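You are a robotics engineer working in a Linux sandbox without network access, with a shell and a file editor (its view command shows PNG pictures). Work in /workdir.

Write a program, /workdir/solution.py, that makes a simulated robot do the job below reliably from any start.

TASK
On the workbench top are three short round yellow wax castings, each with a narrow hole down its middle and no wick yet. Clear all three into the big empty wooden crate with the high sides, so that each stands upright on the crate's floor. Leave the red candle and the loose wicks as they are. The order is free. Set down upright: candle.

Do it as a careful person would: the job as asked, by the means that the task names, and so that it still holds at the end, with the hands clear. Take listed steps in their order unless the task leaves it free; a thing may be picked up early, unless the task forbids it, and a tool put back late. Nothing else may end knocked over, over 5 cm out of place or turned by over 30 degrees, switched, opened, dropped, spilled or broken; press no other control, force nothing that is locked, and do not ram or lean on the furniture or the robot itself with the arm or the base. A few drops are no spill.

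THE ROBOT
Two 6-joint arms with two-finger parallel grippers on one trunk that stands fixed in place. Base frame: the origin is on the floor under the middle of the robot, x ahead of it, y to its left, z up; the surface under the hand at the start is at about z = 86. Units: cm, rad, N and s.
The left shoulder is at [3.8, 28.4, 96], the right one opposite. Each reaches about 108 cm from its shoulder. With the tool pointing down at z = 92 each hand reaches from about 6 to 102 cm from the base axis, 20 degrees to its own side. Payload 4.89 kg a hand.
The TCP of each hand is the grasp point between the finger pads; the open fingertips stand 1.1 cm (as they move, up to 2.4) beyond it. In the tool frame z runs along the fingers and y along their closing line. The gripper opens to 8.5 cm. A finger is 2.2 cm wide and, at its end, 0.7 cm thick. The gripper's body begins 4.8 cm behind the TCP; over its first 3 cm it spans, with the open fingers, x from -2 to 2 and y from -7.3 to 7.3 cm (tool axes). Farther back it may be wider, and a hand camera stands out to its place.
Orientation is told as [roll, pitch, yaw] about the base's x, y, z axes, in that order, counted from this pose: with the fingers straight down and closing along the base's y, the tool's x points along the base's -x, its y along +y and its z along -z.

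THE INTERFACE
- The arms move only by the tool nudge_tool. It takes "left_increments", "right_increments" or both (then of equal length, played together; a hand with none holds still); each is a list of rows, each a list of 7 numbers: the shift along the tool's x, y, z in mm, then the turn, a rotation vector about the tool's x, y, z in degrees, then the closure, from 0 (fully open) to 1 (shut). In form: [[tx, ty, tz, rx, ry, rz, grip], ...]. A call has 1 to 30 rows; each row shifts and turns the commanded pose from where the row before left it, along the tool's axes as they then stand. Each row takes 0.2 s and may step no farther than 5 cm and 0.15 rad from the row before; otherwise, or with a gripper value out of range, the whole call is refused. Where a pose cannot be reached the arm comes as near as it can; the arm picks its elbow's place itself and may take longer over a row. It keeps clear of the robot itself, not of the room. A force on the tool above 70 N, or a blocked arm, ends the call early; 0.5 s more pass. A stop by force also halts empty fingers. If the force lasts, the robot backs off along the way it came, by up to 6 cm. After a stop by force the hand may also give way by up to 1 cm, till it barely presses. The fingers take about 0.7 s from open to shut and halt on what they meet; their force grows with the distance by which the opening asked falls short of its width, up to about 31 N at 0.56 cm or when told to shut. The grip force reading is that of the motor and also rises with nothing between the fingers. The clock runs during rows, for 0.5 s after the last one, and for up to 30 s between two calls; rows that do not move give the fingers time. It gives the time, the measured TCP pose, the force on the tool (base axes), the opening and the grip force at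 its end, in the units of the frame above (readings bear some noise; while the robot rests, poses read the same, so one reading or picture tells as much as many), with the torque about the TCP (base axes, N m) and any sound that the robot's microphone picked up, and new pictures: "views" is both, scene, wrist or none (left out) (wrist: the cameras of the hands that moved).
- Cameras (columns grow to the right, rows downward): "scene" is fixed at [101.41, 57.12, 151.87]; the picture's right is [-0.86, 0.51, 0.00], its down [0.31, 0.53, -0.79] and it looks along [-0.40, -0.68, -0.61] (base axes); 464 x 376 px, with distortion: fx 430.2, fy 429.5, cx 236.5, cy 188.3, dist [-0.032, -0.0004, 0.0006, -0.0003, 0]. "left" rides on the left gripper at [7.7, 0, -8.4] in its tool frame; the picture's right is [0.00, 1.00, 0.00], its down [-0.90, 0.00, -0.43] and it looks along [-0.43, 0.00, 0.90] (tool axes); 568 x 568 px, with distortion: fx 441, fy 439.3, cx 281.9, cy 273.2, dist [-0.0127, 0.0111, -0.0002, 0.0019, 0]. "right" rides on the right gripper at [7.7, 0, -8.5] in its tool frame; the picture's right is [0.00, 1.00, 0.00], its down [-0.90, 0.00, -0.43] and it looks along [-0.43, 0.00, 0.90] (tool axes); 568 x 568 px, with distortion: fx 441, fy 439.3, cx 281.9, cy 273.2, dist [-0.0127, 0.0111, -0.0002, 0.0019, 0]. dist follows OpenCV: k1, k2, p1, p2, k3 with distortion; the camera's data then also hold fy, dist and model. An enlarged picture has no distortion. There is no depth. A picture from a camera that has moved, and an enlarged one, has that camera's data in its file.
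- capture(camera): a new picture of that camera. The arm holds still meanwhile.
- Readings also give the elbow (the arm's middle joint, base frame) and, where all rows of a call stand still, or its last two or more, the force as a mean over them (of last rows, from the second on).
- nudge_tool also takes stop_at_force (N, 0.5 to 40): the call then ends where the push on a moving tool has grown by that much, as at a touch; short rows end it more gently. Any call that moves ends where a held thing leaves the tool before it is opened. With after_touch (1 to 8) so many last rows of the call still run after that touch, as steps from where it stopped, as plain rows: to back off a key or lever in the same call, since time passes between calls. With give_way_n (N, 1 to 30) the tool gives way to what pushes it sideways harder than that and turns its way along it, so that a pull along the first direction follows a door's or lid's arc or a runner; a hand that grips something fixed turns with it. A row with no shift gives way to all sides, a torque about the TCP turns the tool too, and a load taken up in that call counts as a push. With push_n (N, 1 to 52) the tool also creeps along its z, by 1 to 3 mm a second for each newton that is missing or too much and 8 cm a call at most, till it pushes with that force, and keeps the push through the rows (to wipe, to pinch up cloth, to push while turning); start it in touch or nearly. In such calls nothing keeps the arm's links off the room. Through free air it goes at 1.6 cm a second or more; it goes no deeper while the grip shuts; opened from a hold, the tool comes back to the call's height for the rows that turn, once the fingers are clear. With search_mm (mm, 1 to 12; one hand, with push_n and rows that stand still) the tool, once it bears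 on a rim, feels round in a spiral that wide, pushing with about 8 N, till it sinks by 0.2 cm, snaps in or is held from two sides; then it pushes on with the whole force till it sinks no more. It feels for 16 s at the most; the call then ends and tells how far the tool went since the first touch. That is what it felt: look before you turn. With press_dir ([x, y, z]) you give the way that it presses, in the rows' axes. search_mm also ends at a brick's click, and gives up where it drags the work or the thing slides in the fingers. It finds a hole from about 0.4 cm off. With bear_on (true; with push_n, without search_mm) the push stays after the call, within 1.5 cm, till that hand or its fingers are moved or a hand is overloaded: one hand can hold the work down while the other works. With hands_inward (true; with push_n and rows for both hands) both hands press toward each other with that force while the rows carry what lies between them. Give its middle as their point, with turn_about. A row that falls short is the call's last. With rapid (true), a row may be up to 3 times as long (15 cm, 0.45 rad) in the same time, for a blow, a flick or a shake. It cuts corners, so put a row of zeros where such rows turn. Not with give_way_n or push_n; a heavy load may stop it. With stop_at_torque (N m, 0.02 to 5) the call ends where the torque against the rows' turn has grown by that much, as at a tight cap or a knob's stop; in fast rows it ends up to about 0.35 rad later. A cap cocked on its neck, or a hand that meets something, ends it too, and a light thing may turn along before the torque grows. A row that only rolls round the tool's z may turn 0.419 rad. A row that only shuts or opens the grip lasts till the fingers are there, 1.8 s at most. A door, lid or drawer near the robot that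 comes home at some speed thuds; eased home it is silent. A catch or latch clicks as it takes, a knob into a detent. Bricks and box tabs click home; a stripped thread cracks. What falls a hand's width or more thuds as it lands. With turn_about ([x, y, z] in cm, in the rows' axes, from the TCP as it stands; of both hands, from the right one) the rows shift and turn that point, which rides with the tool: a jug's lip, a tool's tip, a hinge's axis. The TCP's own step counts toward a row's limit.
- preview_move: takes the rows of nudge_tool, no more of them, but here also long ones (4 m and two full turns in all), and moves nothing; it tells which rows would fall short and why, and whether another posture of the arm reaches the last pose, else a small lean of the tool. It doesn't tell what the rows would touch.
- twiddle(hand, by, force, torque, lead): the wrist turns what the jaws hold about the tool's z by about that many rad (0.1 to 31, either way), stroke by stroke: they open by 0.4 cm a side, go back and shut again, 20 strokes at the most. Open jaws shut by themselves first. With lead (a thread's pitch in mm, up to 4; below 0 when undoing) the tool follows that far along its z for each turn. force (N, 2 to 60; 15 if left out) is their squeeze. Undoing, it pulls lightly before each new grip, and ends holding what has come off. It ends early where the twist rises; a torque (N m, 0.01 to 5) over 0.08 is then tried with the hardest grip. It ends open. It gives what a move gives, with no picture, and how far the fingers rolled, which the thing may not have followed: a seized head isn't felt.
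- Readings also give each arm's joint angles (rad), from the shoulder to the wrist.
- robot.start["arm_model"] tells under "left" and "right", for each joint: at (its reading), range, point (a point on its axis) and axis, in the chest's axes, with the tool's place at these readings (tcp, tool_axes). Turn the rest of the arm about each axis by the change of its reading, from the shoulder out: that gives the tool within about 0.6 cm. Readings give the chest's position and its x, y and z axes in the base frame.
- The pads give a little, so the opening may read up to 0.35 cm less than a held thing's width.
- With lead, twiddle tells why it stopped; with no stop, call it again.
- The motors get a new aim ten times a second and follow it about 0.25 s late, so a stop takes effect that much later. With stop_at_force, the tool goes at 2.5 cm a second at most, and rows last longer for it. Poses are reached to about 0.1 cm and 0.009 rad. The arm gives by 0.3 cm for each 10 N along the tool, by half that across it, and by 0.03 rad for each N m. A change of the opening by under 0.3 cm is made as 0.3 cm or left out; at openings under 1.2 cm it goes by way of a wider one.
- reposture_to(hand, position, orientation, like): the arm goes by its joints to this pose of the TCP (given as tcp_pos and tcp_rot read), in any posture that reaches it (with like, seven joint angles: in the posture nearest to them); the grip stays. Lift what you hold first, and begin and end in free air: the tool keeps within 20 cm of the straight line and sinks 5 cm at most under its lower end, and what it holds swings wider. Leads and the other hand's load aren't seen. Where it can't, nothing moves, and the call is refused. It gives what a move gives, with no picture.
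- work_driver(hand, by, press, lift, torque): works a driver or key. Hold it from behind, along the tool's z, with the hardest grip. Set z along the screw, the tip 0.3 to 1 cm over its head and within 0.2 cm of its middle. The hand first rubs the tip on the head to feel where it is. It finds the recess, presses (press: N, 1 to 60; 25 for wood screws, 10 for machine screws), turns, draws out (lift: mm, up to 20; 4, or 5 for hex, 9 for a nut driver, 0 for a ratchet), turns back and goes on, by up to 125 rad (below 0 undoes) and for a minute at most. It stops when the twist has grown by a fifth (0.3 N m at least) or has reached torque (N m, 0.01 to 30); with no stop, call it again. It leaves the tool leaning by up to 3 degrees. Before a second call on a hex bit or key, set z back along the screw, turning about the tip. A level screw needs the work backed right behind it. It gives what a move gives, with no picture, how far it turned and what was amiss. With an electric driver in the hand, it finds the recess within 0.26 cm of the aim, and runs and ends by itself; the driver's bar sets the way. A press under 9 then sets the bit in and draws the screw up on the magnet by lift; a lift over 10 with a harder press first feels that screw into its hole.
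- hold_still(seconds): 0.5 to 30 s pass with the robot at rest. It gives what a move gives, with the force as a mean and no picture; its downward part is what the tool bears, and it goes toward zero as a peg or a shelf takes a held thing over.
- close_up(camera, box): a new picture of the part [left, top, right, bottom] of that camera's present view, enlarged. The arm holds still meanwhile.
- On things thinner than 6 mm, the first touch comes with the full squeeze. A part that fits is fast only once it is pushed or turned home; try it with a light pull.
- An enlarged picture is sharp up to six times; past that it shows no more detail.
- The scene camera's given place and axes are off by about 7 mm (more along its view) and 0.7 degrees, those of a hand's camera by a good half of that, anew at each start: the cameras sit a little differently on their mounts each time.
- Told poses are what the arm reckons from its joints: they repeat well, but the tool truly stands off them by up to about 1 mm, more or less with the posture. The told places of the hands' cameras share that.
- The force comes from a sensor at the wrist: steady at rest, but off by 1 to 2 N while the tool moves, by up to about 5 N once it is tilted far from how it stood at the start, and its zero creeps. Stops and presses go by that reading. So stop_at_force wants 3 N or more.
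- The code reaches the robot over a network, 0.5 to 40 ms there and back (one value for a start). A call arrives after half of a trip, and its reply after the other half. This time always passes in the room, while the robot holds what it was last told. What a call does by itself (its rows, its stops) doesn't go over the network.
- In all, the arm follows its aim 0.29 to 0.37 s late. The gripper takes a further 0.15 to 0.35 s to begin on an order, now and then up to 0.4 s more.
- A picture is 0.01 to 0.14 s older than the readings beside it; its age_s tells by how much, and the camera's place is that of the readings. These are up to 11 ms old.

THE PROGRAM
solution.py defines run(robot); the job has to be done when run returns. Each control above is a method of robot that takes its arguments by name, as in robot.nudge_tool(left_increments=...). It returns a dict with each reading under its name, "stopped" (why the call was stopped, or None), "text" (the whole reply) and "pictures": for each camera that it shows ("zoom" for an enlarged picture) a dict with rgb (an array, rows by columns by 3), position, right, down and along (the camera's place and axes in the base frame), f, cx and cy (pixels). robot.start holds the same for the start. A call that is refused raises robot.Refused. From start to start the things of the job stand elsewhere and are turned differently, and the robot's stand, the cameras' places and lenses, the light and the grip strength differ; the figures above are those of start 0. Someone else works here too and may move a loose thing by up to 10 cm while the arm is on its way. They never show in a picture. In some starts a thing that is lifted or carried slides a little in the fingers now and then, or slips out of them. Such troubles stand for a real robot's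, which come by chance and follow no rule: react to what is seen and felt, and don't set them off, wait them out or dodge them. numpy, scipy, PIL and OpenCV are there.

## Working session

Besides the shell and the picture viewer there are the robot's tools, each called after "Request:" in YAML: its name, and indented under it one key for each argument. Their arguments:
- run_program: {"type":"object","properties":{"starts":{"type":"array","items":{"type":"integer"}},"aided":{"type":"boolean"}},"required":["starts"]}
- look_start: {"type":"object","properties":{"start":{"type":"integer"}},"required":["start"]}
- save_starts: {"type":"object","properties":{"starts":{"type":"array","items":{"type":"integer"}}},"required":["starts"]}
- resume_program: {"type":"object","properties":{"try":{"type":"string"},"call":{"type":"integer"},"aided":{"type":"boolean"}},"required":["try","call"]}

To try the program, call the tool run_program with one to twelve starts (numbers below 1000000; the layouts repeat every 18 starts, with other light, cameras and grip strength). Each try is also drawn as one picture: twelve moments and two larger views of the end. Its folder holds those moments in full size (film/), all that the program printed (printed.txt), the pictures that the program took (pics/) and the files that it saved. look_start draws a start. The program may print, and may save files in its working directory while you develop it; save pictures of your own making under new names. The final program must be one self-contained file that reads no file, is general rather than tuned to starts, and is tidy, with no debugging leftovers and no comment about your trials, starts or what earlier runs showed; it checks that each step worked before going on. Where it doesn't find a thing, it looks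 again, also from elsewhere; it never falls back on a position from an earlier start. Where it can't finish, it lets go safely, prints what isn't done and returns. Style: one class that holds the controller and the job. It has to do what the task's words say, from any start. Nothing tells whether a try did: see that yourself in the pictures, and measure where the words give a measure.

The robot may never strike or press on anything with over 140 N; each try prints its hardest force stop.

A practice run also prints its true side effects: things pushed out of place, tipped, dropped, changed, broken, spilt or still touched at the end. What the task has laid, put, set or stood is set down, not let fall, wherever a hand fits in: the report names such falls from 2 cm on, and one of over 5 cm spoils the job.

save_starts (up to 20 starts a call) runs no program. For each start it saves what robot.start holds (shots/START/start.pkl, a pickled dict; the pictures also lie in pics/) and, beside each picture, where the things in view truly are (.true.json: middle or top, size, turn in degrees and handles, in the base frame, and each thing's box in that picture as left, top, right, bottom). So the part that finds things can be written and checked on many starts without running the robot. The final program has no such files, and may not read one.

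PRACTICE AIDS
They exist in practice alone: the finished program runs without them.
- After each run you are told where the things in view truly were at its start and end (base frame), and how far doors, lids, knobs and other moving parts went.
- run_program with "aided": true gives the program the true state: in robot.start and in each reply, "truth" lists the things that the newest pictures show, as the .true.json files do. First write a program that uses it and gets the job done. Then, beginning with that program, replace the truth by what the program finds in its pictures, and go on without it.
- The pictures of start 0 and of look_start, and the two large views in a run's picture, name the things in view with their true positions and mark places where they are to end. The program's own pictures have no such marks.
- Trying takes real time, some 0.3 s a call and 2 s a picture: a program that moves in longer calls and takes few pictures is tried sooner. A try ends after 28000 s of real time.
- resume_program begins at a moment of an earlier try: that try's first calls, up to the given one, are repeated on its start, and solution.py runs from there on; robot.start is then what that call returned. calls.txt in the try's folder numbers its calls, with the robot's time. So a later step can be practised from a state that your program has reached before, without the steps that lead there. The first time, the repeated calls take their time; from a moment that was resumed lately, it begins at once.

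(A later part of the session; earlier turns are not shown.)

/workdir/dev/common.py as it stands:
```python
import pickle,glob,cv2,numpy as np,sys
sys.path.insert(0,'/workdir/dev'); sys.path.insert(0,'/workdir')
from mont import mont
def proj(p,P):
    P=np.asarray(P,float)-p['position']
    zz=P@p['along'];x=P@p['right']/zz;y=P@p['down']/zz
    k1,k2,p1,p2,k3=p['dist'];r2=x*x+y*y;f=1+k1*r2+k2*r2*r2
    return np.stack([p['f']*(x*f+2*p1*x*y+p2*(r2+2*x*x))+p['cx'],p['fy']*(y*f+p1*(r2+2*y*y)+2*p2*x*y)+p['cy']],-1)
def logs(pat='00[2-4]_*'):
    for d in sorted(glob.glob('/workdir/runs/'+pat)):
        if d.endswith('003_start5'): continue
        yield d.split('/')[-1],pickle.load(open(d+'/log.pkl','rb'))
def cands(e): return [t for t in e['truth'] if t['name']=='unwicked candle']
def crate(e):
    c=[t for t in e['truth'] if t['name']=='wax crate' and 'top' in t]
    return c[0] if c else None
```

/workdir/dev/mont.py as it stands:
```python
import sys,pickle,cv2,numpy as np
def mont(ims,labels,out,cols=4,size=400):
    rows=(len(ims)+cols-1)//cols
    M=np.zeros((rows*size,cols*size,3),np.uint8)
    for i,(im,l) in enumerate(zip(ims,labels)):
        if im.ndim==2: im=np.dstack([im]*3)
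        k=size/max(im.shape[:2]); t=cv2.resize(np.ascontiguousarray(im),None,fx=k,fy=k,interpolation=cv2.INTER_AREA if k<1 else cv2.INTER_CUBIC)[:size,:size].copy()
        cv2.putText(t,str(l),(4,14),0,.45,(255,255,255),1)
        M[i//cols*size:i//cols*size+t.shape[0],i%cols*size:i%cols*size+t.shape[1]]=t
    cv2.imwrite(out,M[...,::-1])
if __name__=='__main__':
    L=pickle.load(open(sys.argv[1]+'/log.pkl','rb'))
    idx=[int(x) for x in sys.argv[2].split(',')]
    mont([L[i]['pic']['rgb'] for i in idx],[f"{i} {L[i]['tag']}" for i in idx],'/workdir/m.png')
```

Request:
run_program:
  starts: [109,110,111,112,113,114,115,116,117,126]

```text
start 109: the program ran to its end; ended at 108 s after 71 calls; force stops 0; side effects: none; picture: runs/022_start109/film.png
truly, at the start (base frame, cm): unwicked candle middle [86.8, 3.0, 89.0], turned -90.0 degrees; wax crate top [41.0, -9.0, 86.3], turned -91.0 degrees; unwicked candle middle [86.4, -2.6, 89.0], turned -59.0 degrees; unwicked candle middle [85.4, -11.0, 89.0], turned 179.0 degrees; nail middle [57.7, 5.8, 90.2], turned -90.0 degrees; nail middle [63.3, 5.8, 90.2], turned -90.0 degrees; first mould cavity middle [57.7, 5.8, 87.1], slid to -0.0 (shut 0.0, open 0.0); silicone candle mould middle [60.5, 3.0, 89.4], turned -90.0 degrees; nail middle [57.7, 0.2, 90.2], turned -90.0 degrees; nail middle [63.3, 0.2, 90.2], turned -90.0 degrees; wicked tealight cup middle [56.9, -17.3, 87.3], turned -90.0 degrees; kitchen scale tare button middle [54.1, -45.0, 87.9], slid to -0.0 (shut 0.0, open 0.2); enamel saucepan middle [65.6, 49.5, 90.4], turned 52.0 degrees; wax crate middle [41.0, -9.0, 89.5], turned -91.0 degrees; kitchen scale middle [63.0, -40.0, 86.9], turned -93.0 degrees; wicked tealight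 cup middle [63.1, -17.3, 87.3], turned -90.0 degrees
truly, at the end (base frame, cm): unwicked candle middle [42.8, -9.1, 89.0], turned -99.0 degrees; unwicked candle middle [38.5, -17.4, 89.0], turned -68.0 degrees; unwicked candle middle [39.1, -1.1, 89.0], turned 159.0 degrees; wax crate middle [41.0, -9.0, 89.5], turned -91.0 degrees; kitchen scale middle [63.0, -40.0, 86.9], turned -93.0 degrees; kitchen scale tare button middle [54.1, -45.0, 87.9], slid to -0.0 (shut 0.0, open 0.2); nail middle [57.7, 0.2, 90.2], turned -90.0 degrees; nail middle [57.7, 5.8, 90.2], turned -90.0 degrees; second mould cavity middle [57.7, 0.2, 87.1], slid to -0.0 (shut 0.0, open 0.0); silicone candle mould middle [60.5, 3.0, 89.4], turned -90.0 degrees; nail middle [63.3, 0.2, 90.2], turned -90.0 degrees; wicked tealight cup middle [56.5, -11.5, 87.3], turned -90.0 degrees; candle dish middle [88.0, -42.0, 86.8], turned -90.0 degrees; lighter trigger middle [82.8, -25.0, 88.4], slid to -0.0 (shut 0.0, open 0.5); first mould cavity middle [57.7, 5.8, 87.1], slid to -0.0 (shut 0.0, open 0.0); nail middle [63.3, 5.8, 90.2], turned -90.0 degrees
truly, parts that move: first mould cavity slides from 0 (shut) to 0 (open) mm: -0 at the start, -0 to -0 on the way, -0 at the end; kitchen scale tare button slides from 0 (shut) to 2 (open) mm: -0 at the start, -0 to -0 on the way, -0 at the end; lighter trigger slides from 0 (shut) to 5 (open) mm: -0 at the start, -0 to -0 on the way, -0 at the end; second mould cavity slides from 0 (shut) to 0 (open) mm: -0 at the start, -0 to -0 on the way, -0 at the end; fourth mould cavity slides from 0 (shut) to 0 (open) mm: -0 at the start, -0 to -0 on the way, -0 at the end; third mould cavity slides from 0 (shut) to 0 (open) mm: -0 at the start, -0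 to -0 on the way, -0 at the end; dial turns from 0 (shut) to 355 (open) degrees: 0 at the start, 0 to 0 on the way, 0 at the end
All three castings stand upright in the crate.

start 110: the program ran to its end; ended at 110 s after 70 calls; force stops 0; side effects: none; picture: runs/022_start110/film.png
truly, at the start (base frame, cm): unwicked candle middle [86.8, 3.0, 89.0], turned -90.0 degrees; wax crate top [36.5, -4.5, 86.3], turned -1.0 degrees; unwicked candle middle [86.4, -2.6, 89.0], turned -59.0 degrees; unwicked candle middle [84.9, -11.6, 89.0], turned 35.0 degrees; wicked tealight cup middle [56.9, -17.3, 87.3], turned -90.0 degrees; wicked tealight cup middle [56.5, -11.5, 87.3], turned -90.0 degrees; nail middle [57.7, 5.8, 90.2], turned -90.0 degrees; wicked tealight cup middle [63.1, -17.3, 87.3], turned -90.0 degrees; wicked tealight cup middle [62.7, -11.5, 87.3], turned -90.0 degrees; nail middle [57.7, 0.2, 90.2], turned -90.0 degrees; nail middle [63.3, 5.8, 90.2], turned -90.0 degrees; silicone candle mould middle [60.5, 3.0, 89.4], turned -90.0 degrees; first mould cavity middle [57.7, 5.8, 87.1], slid to -0.0 (shut 0.0, open 0.0); nail middle [63.3, 0.2, 90.2], turned -90.0 degrees; wax crate middle [36.5, -4.5, 89.5], turned -1.0 degrees; second mould cavity middle [57.7, 0.2, 87.1], slid to -0.0 (shut 0.0, open 0.0)
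truly, at the end (base frame, cm): unwicked candle middle [34.7, -0.4, 89.0], turned -131.0 degrees; wax crate top [36.5, -4.5, 86.3], turned -1.0 degrees; unwicked candle middle [38.7, -6.6, 89.0], turned -67.0 degrees; unwicked candle middle [28.7, -4.3, 89.0], turned -15.0 degrees; wax crate middle [36.5, -4.5, 89.5], turned -1.0 degrees; kitchen scale middle [63.0, -40.0, 86.9], turned -93.0 degrees; kitchen scale tare button middle [54.1, -45.1, 87.9], slid to -0.0 (shut 0.0, open 0.2); nail middle [57.7, 0.2, 90.2], turned -90.0 degrees; nail middle [57.7, 5.8, 90.2], turned -90.0 degrees; candle dish middle [88.0, -42.0, 86.8], turned -90.0 degrees; lighter trigger middle [82.8, -25.0, 88.4], slid to -0.0 (shut 0.0, open 0.5); silicone candle mould middle [60.5, 3.0, 89.4], turned -90.0 degrees; second mould cavity middle [57.7, 0.2, 87.1], slid to -0.0 (shut 0.0, open 0.0); long gas lighter middle [84.5, -25.0, 87.0], turned -90.0 degrees; first mould cavity middle [57.7, 5.8, 87.1], slid to -0.0 (shut 0.0, open 0.0); nail middle [63.3, 0.2, 90.2], turned -90.0 degrees
truly, parts that move: first mould cavity slides from 0 (shut) to 0 (open) mm: -0 at the start, -0 to -0 on the way, -0 at the end; second mould cavity slides from 0 (shut) to 0 (open) mm: -0 at the start, -0 to -0 on the way, -0 at the end; kitchen scale tare button slides from 0 (shut) to 2 (open) mm: -0 at the start, -0 to -0 on the way, -0 at the end; lighter trigger slides from 0 (shut) to 5 (open) mm: -0 at the start, -0 to -0 on the way, -0 at the end; fourth mould cavity slides from 0 (shut) to 0 (open) mm: -0 at the start, -0 to -0 on the way, -0 at the end; third mould cavity slides from 0 (shut) to 0 (open) mm: -0 at the start, -0 to -0 on the way, -0 at the end
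All three castings stand upright in the crate.

start 111: the program ran to its end; ended at 167 s after 110 calls; force stops 0; side effects: none; picture: runs/022_start111/film.png
truly, at the start (base frame, cm): unwicked candle middle [86.8, 3.0, 89.0], turned -90.0 degrees; wax crate top [35.5, -6.7, 86.3], turned 97.0 degrees; unwicked candle middle [86.4, -2.6, 89.0], turned -59.0 degrees; unwicked candle middle [85.4, -10.2, 89.0], turned 91.0 degrees; nail middle [57.7, 5.8, 90.2], turned -90.0 degrees; nail middle [63.3, 5.8, 90.2], turned -90.0 degrees; nail middle [57.7, 0.2, 90.2], turned -90.0 degrees; silicone candle mould middle [60.5, 3.0, 89.4], turned -90.0 degrees; first mould cavity middle [57.7, 5.8, 87.1], slid to -0.0 (shut 0.0, open 0.0); nail middle [63.3, 0.2, 90.2], turned -90.0 degrees; third mould cavity middle [63.3, 5.8, 87.1], slid to -0.0 (shut 0.0, open 0.0); second mould cavity middle [57.7, 0.2, 87.1], slid to -0.0 (shut 0.0, open 0.0); wicked tealight cup middle [56.9, -17.3, 87.3], turned -90.0 degrees; kitchen scale tare button middle [54.1, -45.1, 87.9], slid to -0.0 (shut 0.0, open 0.2); kitchen scale middle [63.0, -40.0, 86.9], turned -93.0 degrees; wicked tealight cup middle [63.1, -17.3, 87.3], turned -90.0 degrees
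truly, at the end (base frame, cm): unwicked candle middle [34.5, -14.9, 89.0], turned -132.0 degrees; wax crate top [35.5, -6.7, 86.3], turned 97.0 degrees; unwicked candle middle [32.7, -1.3, 89.0], turned -109.0 degrees; unwicked candle middle [40.0, -7.8, 89.0], turned 162.0 degrees; wax crate middle [35.5, -6.7, 89.5], turned 97.0 degrees; kitchen scale middle [63.0, -40.0, 86.9], turned -93.0 degrees; kitchen scale tare button middle [54.1, -45.1, 87.9], slid to -0.0 (shut 0.0, open 0.2); wicked tealight cup middle [56.5, -11.5, 87.3], turned -90.0 degrees; candle dish middle [88.0, -42.0, 86.8], turned -90.0 degrees; lighter trigger middle [82.8, -25.0, 88.4], slid to -0.0 (shut 0.0, open 0.5); second mould cavity middle [57.7, 0.2, 87.1], slid to -0.0 (shut 0.0, open 0.0); wicked tealight cup middle [56.9, -17.3, 87.3], turned -90.0 degrees; long gas lighter middle [84.5, -25.0, 87.0], turned -90.0 degrees; silicone candle mould middle [60.5, 3.0, 89.4], turned -90.0 degrees; candle snuffer middle [89.7, -31.5, 87.7], turned -90.0 degrees; wicked tealight cup middle [62.7, -11.5, 87.3], turned -90.0 degrees
truly, parts that move: first mould cavity slides from 0 (shut) to 0 (open) mm: -0 at the start, -0 to -0 on the way, -0 at the end; third mould cavity slides from 0 (shut) to 0 (open) mm: -0 at the start, -0 to -0 on the way, -0 at the end; second mould cavity slides from 0 (shut) to 0 (open) mm: -0 at the start, -0 to -0 on the way, -0 at the end; kitchen scale tare button slides from 0 (shut) to 2 (open) mm: -0 at the start, -0 to -0 on the way, -0 at the end; fourth mould cavity slides from 0 (shut) to 0 (open) mm: -0 at the start, -0 to -0 on the way, -0 at the end; lighter trigger slides from 0 (shut) to 5 (open) mm: -0 at the start, -0 to -0 on the way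, -0 at the end; dial turns from 0 (shut) to 355 (open) degrees: 0 at the start, 0 to 0 on the way, 0 at the end
Looking again: the casting slipped out of the fingers.
All three castings stand upright in the crate.

start 112: the program ran to its end; ended at 114 s after 77 calls; force stops 0; side effects: none; picture: runs/022_start112/film.png
truly, at the start (base frame, cm): unwicked candle middle [86.8, -2.0, 89.0], turned -90.0 degrees; wax crate top [39.0, -15.0, 86.3], turned -90.0 degrees; unwicked candle middle [86.4, -7.6, 89.0], turned -59.0 degrees; unwicked candle middle [86.4, -15.7, 89.0], turned -6.0 degrees; nail middle [57.7, 0.8, 90.2], turned -90.0 degrees; kitchen scale middle [63.0, -45.0, 86.9], turned -93.0 degrees; kitchen scale tare button middle [54.1, -50.0, 87.9], slid to -0.0 (shut 0.0, open 0.2); nail middle [63.3, 0.8, 90.2], turned -90.0 degrees; nail middle [57.7, -4.8, 90.2], turned -90.0 degrees; wicked tealight cup middle [56.9, -22.3, 87.3], turned -90.0 degrees; first mould cavity middle [57.7, 0.8, 87.1], slid to -0.0 (shut 0.0, open 0.0); wicked tealight cup middle [63.1, -22.3, 87.3], turned -90.0 degrees; silicone candle mould middle [60.5, -2.0, 89.4], turned -90.0 degrees; nail middle [63.3, -4.8, 90.2], turned -90.0 degrees; wicked tealight cup middle [56.5, -16.5, 87.3], turned -90.0 degrees; third mould cavity middle [63.3, 0.8, 87.1], slid to -0.0 (shut 0.0, open 0.0)
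truly, at the end (base frame, cm): unwicked candle middle [39.1, -21.6, 89.0], turned -113.0 degrees; wax crate top [39.0, -15.0, 86.3], turned -90.0 degrees; unwicked candle middle [37.1, -13.5, 89.0], turned -88.0 degrees; unwicked candle middle [41.3, -7.3, 89.0], turned -23.0 degrees; wax crate middle [39.0, -15.0, 89.5], turned -90.0 degrees; kitchen scale middle [63.0, -45.0, 86.9], turned -93.0 degrees; kitchen scale tare button middle [54.1, -50.0, 87.9], slid to -0.0 (shut 0.0, open 0.2); nail middle [57.7, -4.8, 90.2], turned -90.0 degrees; lighter trigger middle [82.8, -30.0, 88.4], slid to -0.0 (shut 0.0, open 0.5); nail middle [57.7, 0.8, 90.2], turned -90.0 degrees; long gas lighter middle [84.5, -30.0, 87.0], turned -90.0 degrees; candle dish middle [88.0, -47.0, 86.8], turned -90.0 degrees; wicked tealight cup middle [56.5, -16.5, 87.3], turned -90.0 degrees; second mould cavity middle [57.7, -4.8, 87.1], slid to -0.0 (shut 0.0, open 0.0); silicone candle mould middle [60.5, -2.0, 89.4], turned -90.0 degrees; nail middle [63.3, -4.8, 90.2], turned -90.0 degrees
truly, parts that move: kitchen scale tare button slides from 0 (shut) to 2 (open) mm: -0 at the start, -0 to -0 on the way, -0 at the end; first mould cavity slides from 0 (shut) to 0 (open) mm: -0 at the start, -0 to -0 on the way, -0 at the end; third mould cavity slides from 0 (shut) to 0 (open) mm: -0 at the start, -0 to -0 on the way, -0 at the end; lighter trigger slides from 0 (shut) to 5 (open) mm: -0 at the start, -0 to -0 on the way, -0 at the end; second mould cavity slides from 0 (shut) to 0 (open) mm: -0 at the start, -0 to -0 on the way, -0 at the end; fourth mould cavity slides from 0 (shut) to 0 (open) mm: -0 at the start, -0 to -0 on the way, -0 at the end; thermometer on-off key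 slides from 0 (shut) to 1 (open) mm: -0 at the start, -0 to -0 on the way, -0 at the end
All three castings stand upright in the crate.

start 113: the program ran to its end; ended at 162 s after 92 calls; force stops 0; side effects: none; picture: runs/022_start113/film.png
truly, at the start (base frame, cm): unwicked candle middle [81.8, 3.0, 89.0], turned -90.0 degrees; wax crate top [32.2, -14.6, 86.3], turned -95.0 degrees; unwicked candle middle [81.4, -2.6, 89.0], turned -59.0 degrees; unwicked candle middle [82.5, -11.8, 89.0], turned 3.0 degrees; nail middle [52.7, 5.8, 90.2], turned -90.0 degrees; nail middle [58.3, 5.8, 90.2], turned -90.0 degrees; silicone candle mould middle [55.5, 3.0, 89.4], turned -90.0 degrees; nail middle [52.7, 0.2, 90.2], turned -90.0 degrees; nail middle [58.3, 0.2, 90.2], turned -90.0 degrees; first mould cavity middle [52.7, 5.8, 87.1], slid to -0.0 (shut 0.0, open 0.0); third mould cavity middle [58.3, 5.8, 87.1], slid to -0.0 (shut 0.0, open 0.0); kitchen scale middle [58.0, -40.0, 86.9], turned -93.0 degrees; second mould cavity middle [52.7, 0.2, 87.1], slid to -0.0 (shut 0.0, open 0.0); fourth mould cavity middle [58.3, 0.2, 87.1], slid to -0.0 (shut 0.0, open 0.0); kitchen scale tare button middle [49.1, -45.1, 87.9], slid to -0.0 (shut 0.0, open 0.2); battery cap middle [72.1, 28.2, 87.0], turned 167.0 degrees
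truly, at the end (base frame, cm): unwicked candle middle [30.0, -18.3, 89.0], turned 20.0 degrees; wax crate top [32.2, -14.6, 86.3], turned -95.0 degrees; unwicked candle middle [30.8, -8.2, 89.0], turned 12.0 degrees; unwicked candle middle [36.2, -12.9, 89.0], turned -104.0 degrees; wax crate middle [32.2, -14.6, 89.5], turned -95.0 degrees; kitchen scale middle [58.0, -40.0, 86.9], turned -93.0 degrees; candle dish middle [83.0, -42.0, 86.8], turned -90.0 degrees; kitchen scale tare button middle [49.1, -45.1, 87.9], slid to -0.0 (shut 0.0, open 0.2); nail middle [52.7, 0.2, 90.2], turned -90.0 degrees; wicked tealight cup middle [51.5, -11.5, 87.3], turned -90.0 degrees; wicked tealight cup middle [51.9, -17.3, 87.3], turned -90.0 degrees; lighter trigger middle [77.8, -25.0, 88.4], slid to -0.0 (shut 0.0, open 0.5); long gas lighter middle [79.5, -25.0, 87.0], turned -90.0 degrees; candle snuffer middle [84.7, -31.5, 87.7], turned -90.0 degrees; nail middle [52.7, 5.8, 90.2], turned -90.0 degrees; nail middle [58.3, 0.2, 90.2], turned -90.0 degrees
truly, parts that move: first mould cavity slides from 0 (shut) to 0 (open) mm: -0 at the start, -0 to -0 on the way, -0 at the end; third mould cavity slides from 0 (shut) to 0 (open) mm: -0 at the start, -0 to -0 on the way, -0 at the end; second mould cavity slides from 0 (shut) to 0 (open) mm: -0 at the start, -0 to -0 on the way, -0 at the end; fourth mould cavity slides from 0 (shut) to 0 (open) mm: -0 at the start, -0 to -0 on the way, -0 at the end; kitchen scale tare button slides from 0 (shut) to 2 (open) mm: -0 at the start, -0 to -0 on the way, -0 at the end; lighter trigger slides from 0 (shut) to 5 (open) mm: -0 at the start, -0 to -0 on the way, -0 at the end; dial turns from 0 (shut) to 355 (open) degrees: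 0 at the start, 0 to 0 on the way, 0 at the end; thermometer on-off key slides from 0 (shut) to 1 (open) mm: -0 at the start, -0 to -0 on the way, -0 at the end
All three castings stand upright in the crate.

start 114: the program ran to its end; ended at 125 s after 75 calls; force stops 0; side effects: none; picture: runs/022_start114/film.png
truly, at the start (base frame, cm): unwicked candle middle [81.8, 13.0, 89.0], turned -90.0 degrees; unwicked candle middle [81.4, 7.4, 89.0], turned -59.0 degrees; unwicked candle middle [80.0, -2.1, 89.0], turned -67.0 degrees; wicked tealight cup middle [51.9, -7.3, 87.3], turned -90.0 degrees; wicked tealight cup middle [58.1, -7.3, 87.3], turned -90.0 degrees; wicked tealight cup middle [51.5, -1.5, 87.3], turned -90.0 degrees; wicked tealight cup middle [57.7, -1.5, 87.3], turned -90.0 degrees; kitchen scale middle [58.0, -30.0, 86.9], turned -93.0 degrees; nail middle [52.7, 15.8, 90.2], turned -90.0 degrees; kitchen scale tare button middle [49.1, -35.0, 87.9], slid to -0.0 (shut 0.0, open 0.2); nail middle [58.3, 15.8, 90.2], turned -90.0 degrees; nail middle [52.7, 10.2, 90.2], turned -90.0 degrees; long gas lighter middle [79.5, -15.0, 87.0], turned -90.0 degrees; nail middle [58.3, 10.2, 90.2], turned -90.0 degrees; silicone candle mould middle [55.5, 13.0, 89.4], turned -90.0 degrees; lighter trigger middle [77.8, -15.0, 88.4], slid to -0.0 (shut 0.0, open 0.5)
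truly, at the end (base frame, cm): unwicked candle middle [31.7, 6.2, 89.0], turned -20.0 degrees; wax crate top [31.7, 2.1, 86.3], turned -111.0 degrees; unwicked candle middle [29.8, -3.8, 89.0], turned 0.0 degrees; unwicked candle middle [35.7, 0.4, 89.0], turned -177.0 degrees; wax crate middle [31.7, 2.1, 89.5], turned -111.0 degrees; nail middle [52.7, 10.2, 90.2], turned -90.0 degrees; kitchen scale middle [58.0, -30.0, 86.9], turned -93.0 degrees; wicked tealight cup middle [51.5, -1.5, 87.3], turned -90.0 degrees; kitchen scale tare button middle [49.1, -35.0, 87.9], slid to -0.0 (shut 0.0, open 0.2); candle dish middle [83.0, -32.0, 86.8], turned -90.0 degrees; wicked tealight cup middle [51.9, -7.3, 87.3], turned -90.0 degrees; second mould cavity middle [52.7, 10.2, 87.1], slid to -0.0 (shut 0.0, open 0.0); silicone candle mould middle [55.5, 13.0, 89.4], turned -90.0 degrees; wicked tealight cup middle [57.7, -1.5, 87.3], turned -90.0 degrees; wicked tealight cup middle [58.1, -7.3, 87.3], turned -90.0 degrees; candle snuffer middle [84.7, -21.5, 87.7], turned -90.0 degrees
truly, parts that move: kitchen scale tare button slides from 0 (shut) to 2 (open) mm: -0 at the start, -0 to -0 on the way, -0 at the end; lighter trigger slides from 0 (shut) to 5 (open) mm: -0 at the start, -0 to -0 on the way, -0 at the end; first mould cavity slides from 0 (shut) to 0 (open) mm: -0 at the start, -0 to -0 on the way, -0 at the end; third mould cavity slides from 0 (shut) to 0 (open) mm: -0 at the start, -0 to -0 on the way, -0 at the end; second mould cavity slides from 0 (shut) to 0 (open) mm: -0 at the start, -0 to -0 on the way, -0 at the end; fourth mould cavity slides from 0 (shut) to 0 (open) mm: -0 at the start, -0 to -0 on the way, -0 at the end
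All three castings stand upright in the crate.

start 115: the program ran to its end; ended at 107 s after 67 calls; force stops 0; side effects: none; picture: runs/022_start115/film.png
truly, at the start (base frame, cm): unwicked candle middle [91.8, 13.0, 89.0], turned -90.0 degrees; wax crate top [44.0, 0.0, 86.3], turned -90.0 degrees; unwicked candle middle [91.4, 7.4, 89.0], turned -59.0 degrees; unwicked candle middle [89.4, 0.8, 89.0], turned -10.0 degrees; kitchen scale tare button middle [59.1, -35.1, 87.9], slid to -0.0 (shut 0.0, open 0.2); kitchen scale middle [68.0, -30.0, 86.9], turned -93.0 degrees; nail middle [62.7, 15.8, 90.2], turned -90.0 degrees; nail middle [62.7, 10.2, 90.2], turned -90.0 degrees; wicked tealight cup middle [61.9, -7.3, 87.3], turned -90.0 degrees; nail middle [68.3, 15.8, 90.2], turned -90.0 degrees; first mould cavity middle [62.7, 15.8, 87.1], slid to -0.0 (shut 0.0, open 0.0); silicone candle mould middle [65.5, 13.0, 89.4], turned -90.0 degrees; wicked tealight cup middle [68.1, -7.3, 87.3], turned -90.0 degrees; nail middle [68.3, 10.2, 90.2], turned -90.0 degrees; wicked tealight cup middle [61.5, -1.5, 87.3], turned -90.0 degrees; wax crate middle [44.0, 0.0, 89.5], turned -90.0 degrees
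truly, at the end (base frame, cm): unwicked candle middle [46.0, 0.1, 89.0], turned -88.0 degrees; wax crate top [44.0, 0.0, 86.3], turned -90.0 degrees; unwicked candle middle [41.9, -8.2, 89.0], turned -6.0 degrees; unwicked candle middle [41.9, 7.7, 89.0], turned 22.0 degrees; enamel saucepan middle [70.6, 59.5, 90.4], turned 52.0 degrees; wax crate middle [44.0, 0.0, 89.5], turned -90.0 degrees; probe thermometer middle [77.5, 42.8, 86.6], turned 167.0 degrees; battery cap middle [82.1, 38.2, 87.0], turned 167.0 degrees; wicked tealight cup middle [61.5, -1.5, 87.3], turned -90.0 degrees; nail middle [62.7, 10.2, 90.2], turned -90.0 degrees; wicked tealight cup middle [61.9, -7.3, 87.3], turned -90.0 degrees; nail middle [68.3, 15.8, 90.2], turned -90.0 degrees; nail middle [62.7, 15.8, 90.2], turned -90.0 degrees; second mould cavity middle [62.7, 10.2, 87.1], slid to -0.0 (shut 0.0, open 0.0); nail middle [68.3, 10.2, 90.2], turned -90.0 degrees; red candle middle [90.0, 25.0, 89.2], turned -90.0 degrees
truly, parts that move: kitchen scale tare button slides from 0 (shut) to 2 (open) mm: -0 at the start, -0 to -0 on the way, -0 at the end; first mould cavity slides from 0 (shut) to 0 (open) mm: -0 at the start, -0 to -0 on the way, -0 at the end; lighter trigger slides from 0 (shut) to 5 (open) mm: -0 at the start, -0 to -0 on the way, -0 at the end; second mould cavity slides from 0 (shut) to 0 (open) mm: -0 at the start, -0 to -0 on the way, -0 at the end; fourth mould cavity slides from 0 (shut) to 0 (open) mm: -0 at the start, -0 to -0 on the way, -0 at the end; third mould cavity slides from 0 (shut) to 0 (open) mm: -0 at the start, -0 to -0 on the way, -0 at the end; dial turns from 0 (shut) to 355 (open) degrees: 0 at the start, 0 to 0 on the way, 0 at the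 end; thermometer on-off key slides from 0 (shut) to 1 (open) mm: -0 at the start, -0 to -0 on the way, -0 at the end
All three castings stand upright in the crate.

start 116: the program ran to its end; ended at 107 s after 69 calls; force stops 0; side effects: none; picture: runs/022_start116/film.png
truly, at the start (base frame, cm): unwicked candle middle [91.8, 8.0, 89.0], turned -90.0 degrees; wax crate top [43.6, -4.3, 86.3], turned -91.0 degrees; unwicked candle middle [91.4, 2.4, 89.0], turned -59.0 degrees; unwicked candle middle [91.5, -3.9, 89.0], turned 179.0 degrees; kitchen scale middle [68.0, -35.0, 86.9], turned -93.0 degrees; kitchen scale tare button middle [59.1, -40.1, 87.9], slid to -0.0 (shut 0.0, open 0.2); nail middle [62.7, 10.8, 90.2], turned -90.0 degrees; nail middle [68.3, 10.8, 90.2], turned -90.0 degrees; nail middle [62.7, 5.2, 90.2], turned -90.0 degrees; silicone candle mould middle [65.5, 8.0, 89.4], turned -90.0 degrees; first mould cavity middle [62.7, 10.8, 87.1], slid to -0.0 (shut 0.0, open 0.0); nail middle [68.3, 5.2, 90.2], turned -90.0 degrees; wicked tealight cup middle [61.9, -12.3, 87.3], turned -90.0 degrees; wicked tealight cup middle [68.1, -12.3, 87.3], turned -90.0 degrees; third mould cavity middle [68.3, 10.8, 87.1], slid to -0.0 (shut 0.0, open 0.0); second mould cavity middle [62.7, 5.2, 87.1], slid to -0.0 (shut 0.0, open 0.0)
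truly, at the end (base frame, cm): unwicked candle middle [45.5, 5.6, 89.0], turned -81.0 degrees; wax crate top [43.6, -4.3, 86.3], turned -91.0 degrees; unwicked candle middle [41.5, -0.5, 89.0], turned -29.0 degrees; unwicked candle middle [41.2, -10.1, 89.0], turned -120.0 degrees; enamel saucepan middle [70.6, 54.5, 90.4], turned 52.0 degrees; wax crate middle [43.6, -4.3, 89.5], turned -91.0 degrees; probe thermometer middle [77.5, 37.8, 86.6], turned 167.0 degrees; battery cap middle [82.1, 33.2, 87.0], turned 167.0 degrees; nail middle [62.7, 5.2, 90.2], turned -90.0 degrees; wicked tealight cup middle [61.5, -6.5, 87.3], turned -90.0 degrees; wicked tealight cup middle [61.9, -12.3, 87.3], turned -90.0 degrees; nail middle [62.7, 10.8, 90.2], turned -90.0 degrees; second mould cavity middle [62.7, 5.2, 87.1], slid to -0.0 (shut 0.0, open 0.0); nail middle [68.3, 5.2, 90.2], turned -90.0 degrees; silicone candle mould middle [65.5, 8.0, 89.4], turned -90.0 degrees; wicked tealight cup middle [67.7, -6.5, 87.3], turned -90.0 degrees
truly, parts that move: kitchen scale tare button slides from 0 (shut) to 2 (open) mm: -0 at the start, -0 to -0 on the way, -0 at the end; first mould cavity slides from 0 (shut) to 0 (open) mm: -0 at the start, -0 to -0 on the way, -0 at the end; third mould cavity slides from 0 (shut) to 0 (open) mm: -0 at the start, -0 to -0 on the way, -0 at the end; second mould cavity slides from 0 (shut) to 0 (open) mm: -0 at the start, -0 to -0 on the way, -0 at the end; lighter trigger slides from 0 (shut) to 5 (open) mm: -0 at the start, -0 to -0 on the way, -0 at the end; fourth mould cavity slides from 0 (shut) to 0 (open) mm: -0 at the start, -0 to -0 on the way, -0 at the end
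All three castings stand upright in the crate.

start 117: the program ran to its end; ended at 111 s after 68 calls; force stops 0; side effects: none; picture: runs/022_start117/film.png
truly, at the start (base frame, cm): unwicked candle middle [81.8, -2.0, 89.0], turned -90.0 degrees; wax crate top [32.6, -4.2, 86.3], turned 90.0 degrees; unwicked candle middle [81.4, -7.6, 89.0], turned -59.0 degrees; unwicked candle middle [81.0, -13.2, 89.0], turned -28.0 degrees; wicked tealight cup middle [51.9, -22.3, 87.3], turned -90.0 degrees; kitchen scale middle [58.0, -45.0, 86.9], turned -93.0 degrees; nail middle [52.7, 0.8, 90.2], turned -90.0 degrees; nail middle [58.3, 0.8, 90.2], turned -90.0 degrees; kitchen scale tare button middle [49.1, -50.0, 87.9], slid to -0.0 (shut 0.0, open 0.2); wicked tealight cup middle [58.1, -22.3, 87.3], turned -90.0 degrees; wicked tealight cup middle [51.5, -16.5, 87.3], turned -90.0 degrees; silicone candle mould middle [55.5, -2.0, 89.4], turned -90.0 degrees; wicked tealight cup middle [57.7, -16.5, 87.3], turned -90.0 degrees; first mould cavity middle [52.7, 0.8, 87.1], slid to -0.0 (shut 0.0, open 0.0); nail middle [52.7, -4.8, 90.2], turned -90.0 degrees; third mould cavity middle [58.3, 0.8, 87.1], slid to -0.0 (shut 0.0, open 0.0)
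truly, at the end (base frame, cm): unwicked candle middle [30.3, -12.1, 89.0], turned -150.0 degrees; wax crate top [32.6, -4.2, 86.3], turned 90.0 degrees; unwicked candle middle [30.3, 1.8, 89.0], turned -139.0 degrees; unwicked candle middle [34.3, -6.2, 89.0], turned -68.0 degrees; wax crate middle [32.6, -4.2, 89.5], turned 90.0 degrees; kitchen scale middle [58.0, -45.0, 86.9], turned -93.0 degrees; nail middle [52.7, -4.8, 90.2], turned -90.0 degrees; lighter trigger middle [77.8, -30.0, 88.4], slid to -0.0 (shut 0.0, open 0.5); long gas lighter middle [79.5, -30.0, 87.0], turned -90.0 degrees; candle dish middle [83.0, -47.0, 86.8], turned -90.0 degrees; candle snuffer middle [84.7, -36.5, 87.7], turned -90.0 degrees; silicone candle mould middle [55.5, -2.0, 89.4], turned -90.0 degrees; second mould cavity middle [52.7, -4.8, 87.1], slid to -0.0 (shut 0.0, open 0.0); nail middle [58.3, -4.8, 90.2], turned -90.0 degrees; first mould cavity middle [52.7, 0.8, 87.1], slid to -0.0 (shut 0.0, open 0.0); nail middle [58.3, 0.8, 90.2], turned -90.0 degrees
truly, parts that move: kitchen scale tare button slides from 0 (shut) to 2 (open) mm: -0 at the start, -0 to -0 on the way, -0 at the end; first mould cavity slides from 0 (shut) to 0 (open) mm: -0 at the start, -0 to -0 on the way, -0 at the end; third mould cavity slides from 0 (shut) to 0 (open) mm: -0 at the start, -0 to -0 on the way, -0 at the end; lighter trigger slides from 0 (shut) to 5 (open) mm: -0 at the start, -0 to -0 on the way, -0 at the end; second mould cavity slides from 0 (shut) to 0 (open) mm: -0 at the start, -0 to -0 on the way, -0 at the end; fourth mould cavity slides from 0 (shut) to 0 (open) mm: -0 at the start, -0 to -0 on the way, -0 at the end; dial turns from 0 (shut) to 355 (open) degrees: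 0 at the start, 0 to 0 on the way, 0 at the end; thermometer on-off key slides from 0 (shut) to 1 (open) mm: -0 at the start, -0 to -0 on the way, -0 at the end
All three castings stand upright in the crate.

start 126: the program ran to its end; ended at 108 s after 67 calls; force stops 0; side effects: none; picture: runs/022_start126/film.png
truly, at the start (base frame, cm): unwicked candle middle [96.8, 8.0, 89.0], turned -90.0 degrees; wax crate top [44.3, 4.1, 86.3], turned 90.0 degrees; unwicked candle middle [96.4, 2.4, 89.0], turned -59.0 degrees; unwicked candle middle [95.4, -4.9, 89.0], turned -18.0 degrees; nail middle [67.7, 10.8, 90.2], turned -90.0 degrees; wax crate middle [44.3, 4.1, 89.5], turned 90.0 degrees; nail middle [67.7, 5.2, 90.2], turned -90.0 degrees; nail middle [73.3, 10.8, 90.2], turned -90.0 degrees; silicone candle mould middle [70.5, 8.0, 89.4], turned -90.0 degrees; nail middle [73.3, 5.2, 90.2], turned -90.0 degrees; wicked tealight cup middle [66.9, -12.3, 87.3], turned -90.0 degrees; wicked tealight cup middle [66.5, -6.5, 87.3], turned -90.0 degrees; kitchen scale tare button middle [64.1, -40.1, 87.9], slid to -0.0 (shut 0.0, open 0.2); wicked tealight cup middle [73.1, -12.3, 87.3], turned -90.0 degrees; kitchen scale middle [73.0, -35.0, 86.9], turned -93.0 degrees; wicked tealight cup middle [72.7, -6.5, 87.3], turned -90.0 degrees
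truly, at the end (base frame, cm): unwicked candle middle [48.4, 7.9, 89.0], turned -70.0 degrees; wax crate top [44.3, 4.1, 86.3], turned 90.0 degrees; unwicked candle middle [44.4, 0.0, 89.0], turned -49.0 degrees; unwicked candle middle [42.3, 13.3, 89.0], turned 39.0 degrees; enamel saucepan middle [75.6, 54.5, 90.4], turned 52.0 degrees; wax crate middle [44.3, 4.1, 89.5], turned 90.0 degrees; probe thermometer middle [82.5, 37.8, 86.6], turned 167.0 degrees; battery cap middle [87.1, 33.2, 87.0], turned 167.0 degrees; nail middle [67.7, 5.2, 90.2], turned -90.0 degrees; nail middle [67.7, 10.8, 90.2], turned -90.0 degrees; wicked tealight cup middle [66.5, -6.5, 87.3], turned -90.0 degrees; second mould cavity middle [67.7, 5.2, 87.1], slid to -0.0 (shut 0.0, open 0.0); silicone candle mould middle [70.5, 8.0, 89.4], turned -90.0 degrees; first mould cavity middle [67.7, 10.8, 87.1], slid to -0.0 (shut 0.0, open 0.0); nail middle [73.3, 5.2, 90.2], turned -90.0 degrees; wicked tealight cup middle [66.9, -12.3, 87.3], turned -90.0 degrees
truly, parts that move: kitchen scale tare button slides from 0 (shut) to 2 (open) mm: -0 at the start, -0 to -0 on the way, -0 at the end; lighter trigger slides from 0 (shut) to 5 (open) mm: -0 at the start, -0 to -0 on the way, -0 at the end; second mould cavity slides from 0 (shut) to 0 (open) mm: -0 at the start, -0 to -0 on the way, -0 at the end; fourth mould cavity slides from 0 (shut) to 0 (open) mm: -0 at the start, -0 to -0 on the way, -0 at the end; first mould cavity slides from 0 (shut) to 0 (open) mm: -0 at the start, -0 to -0 on the way, -0 at the end; third mould cavity slides from 0 (shut) to 0 (open) mm: -0 at the start, -0 to -0 on the way, -0 at the end; dial turns from 0 (shut) to 355 (open) degrees: 0 at the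 start, 0 to 0 on the way, 0 at the end
All three castings stand upright in the crate.
```

```bash
cd /workdir/dev; cat > last.py <<'E'
from common import *
ims,names=[],[]
for d in sorted(glob.glob(f'/workdir/runs/{sys.argv[1]}_*')):
    f=sorted(p for p in glob.glob(d+'/pics/*.png') if 'zoom' not in p)[-1]
    ims.append(np.clip(cv2.imread(f)[...,::-1]*1.4,0,255).astype('u1')); names.append(d.split('start')[1])
mont(ims,names,'/workdir/m.png',4,330)
E
python3 last.py 022
```

```text
(no output)
```

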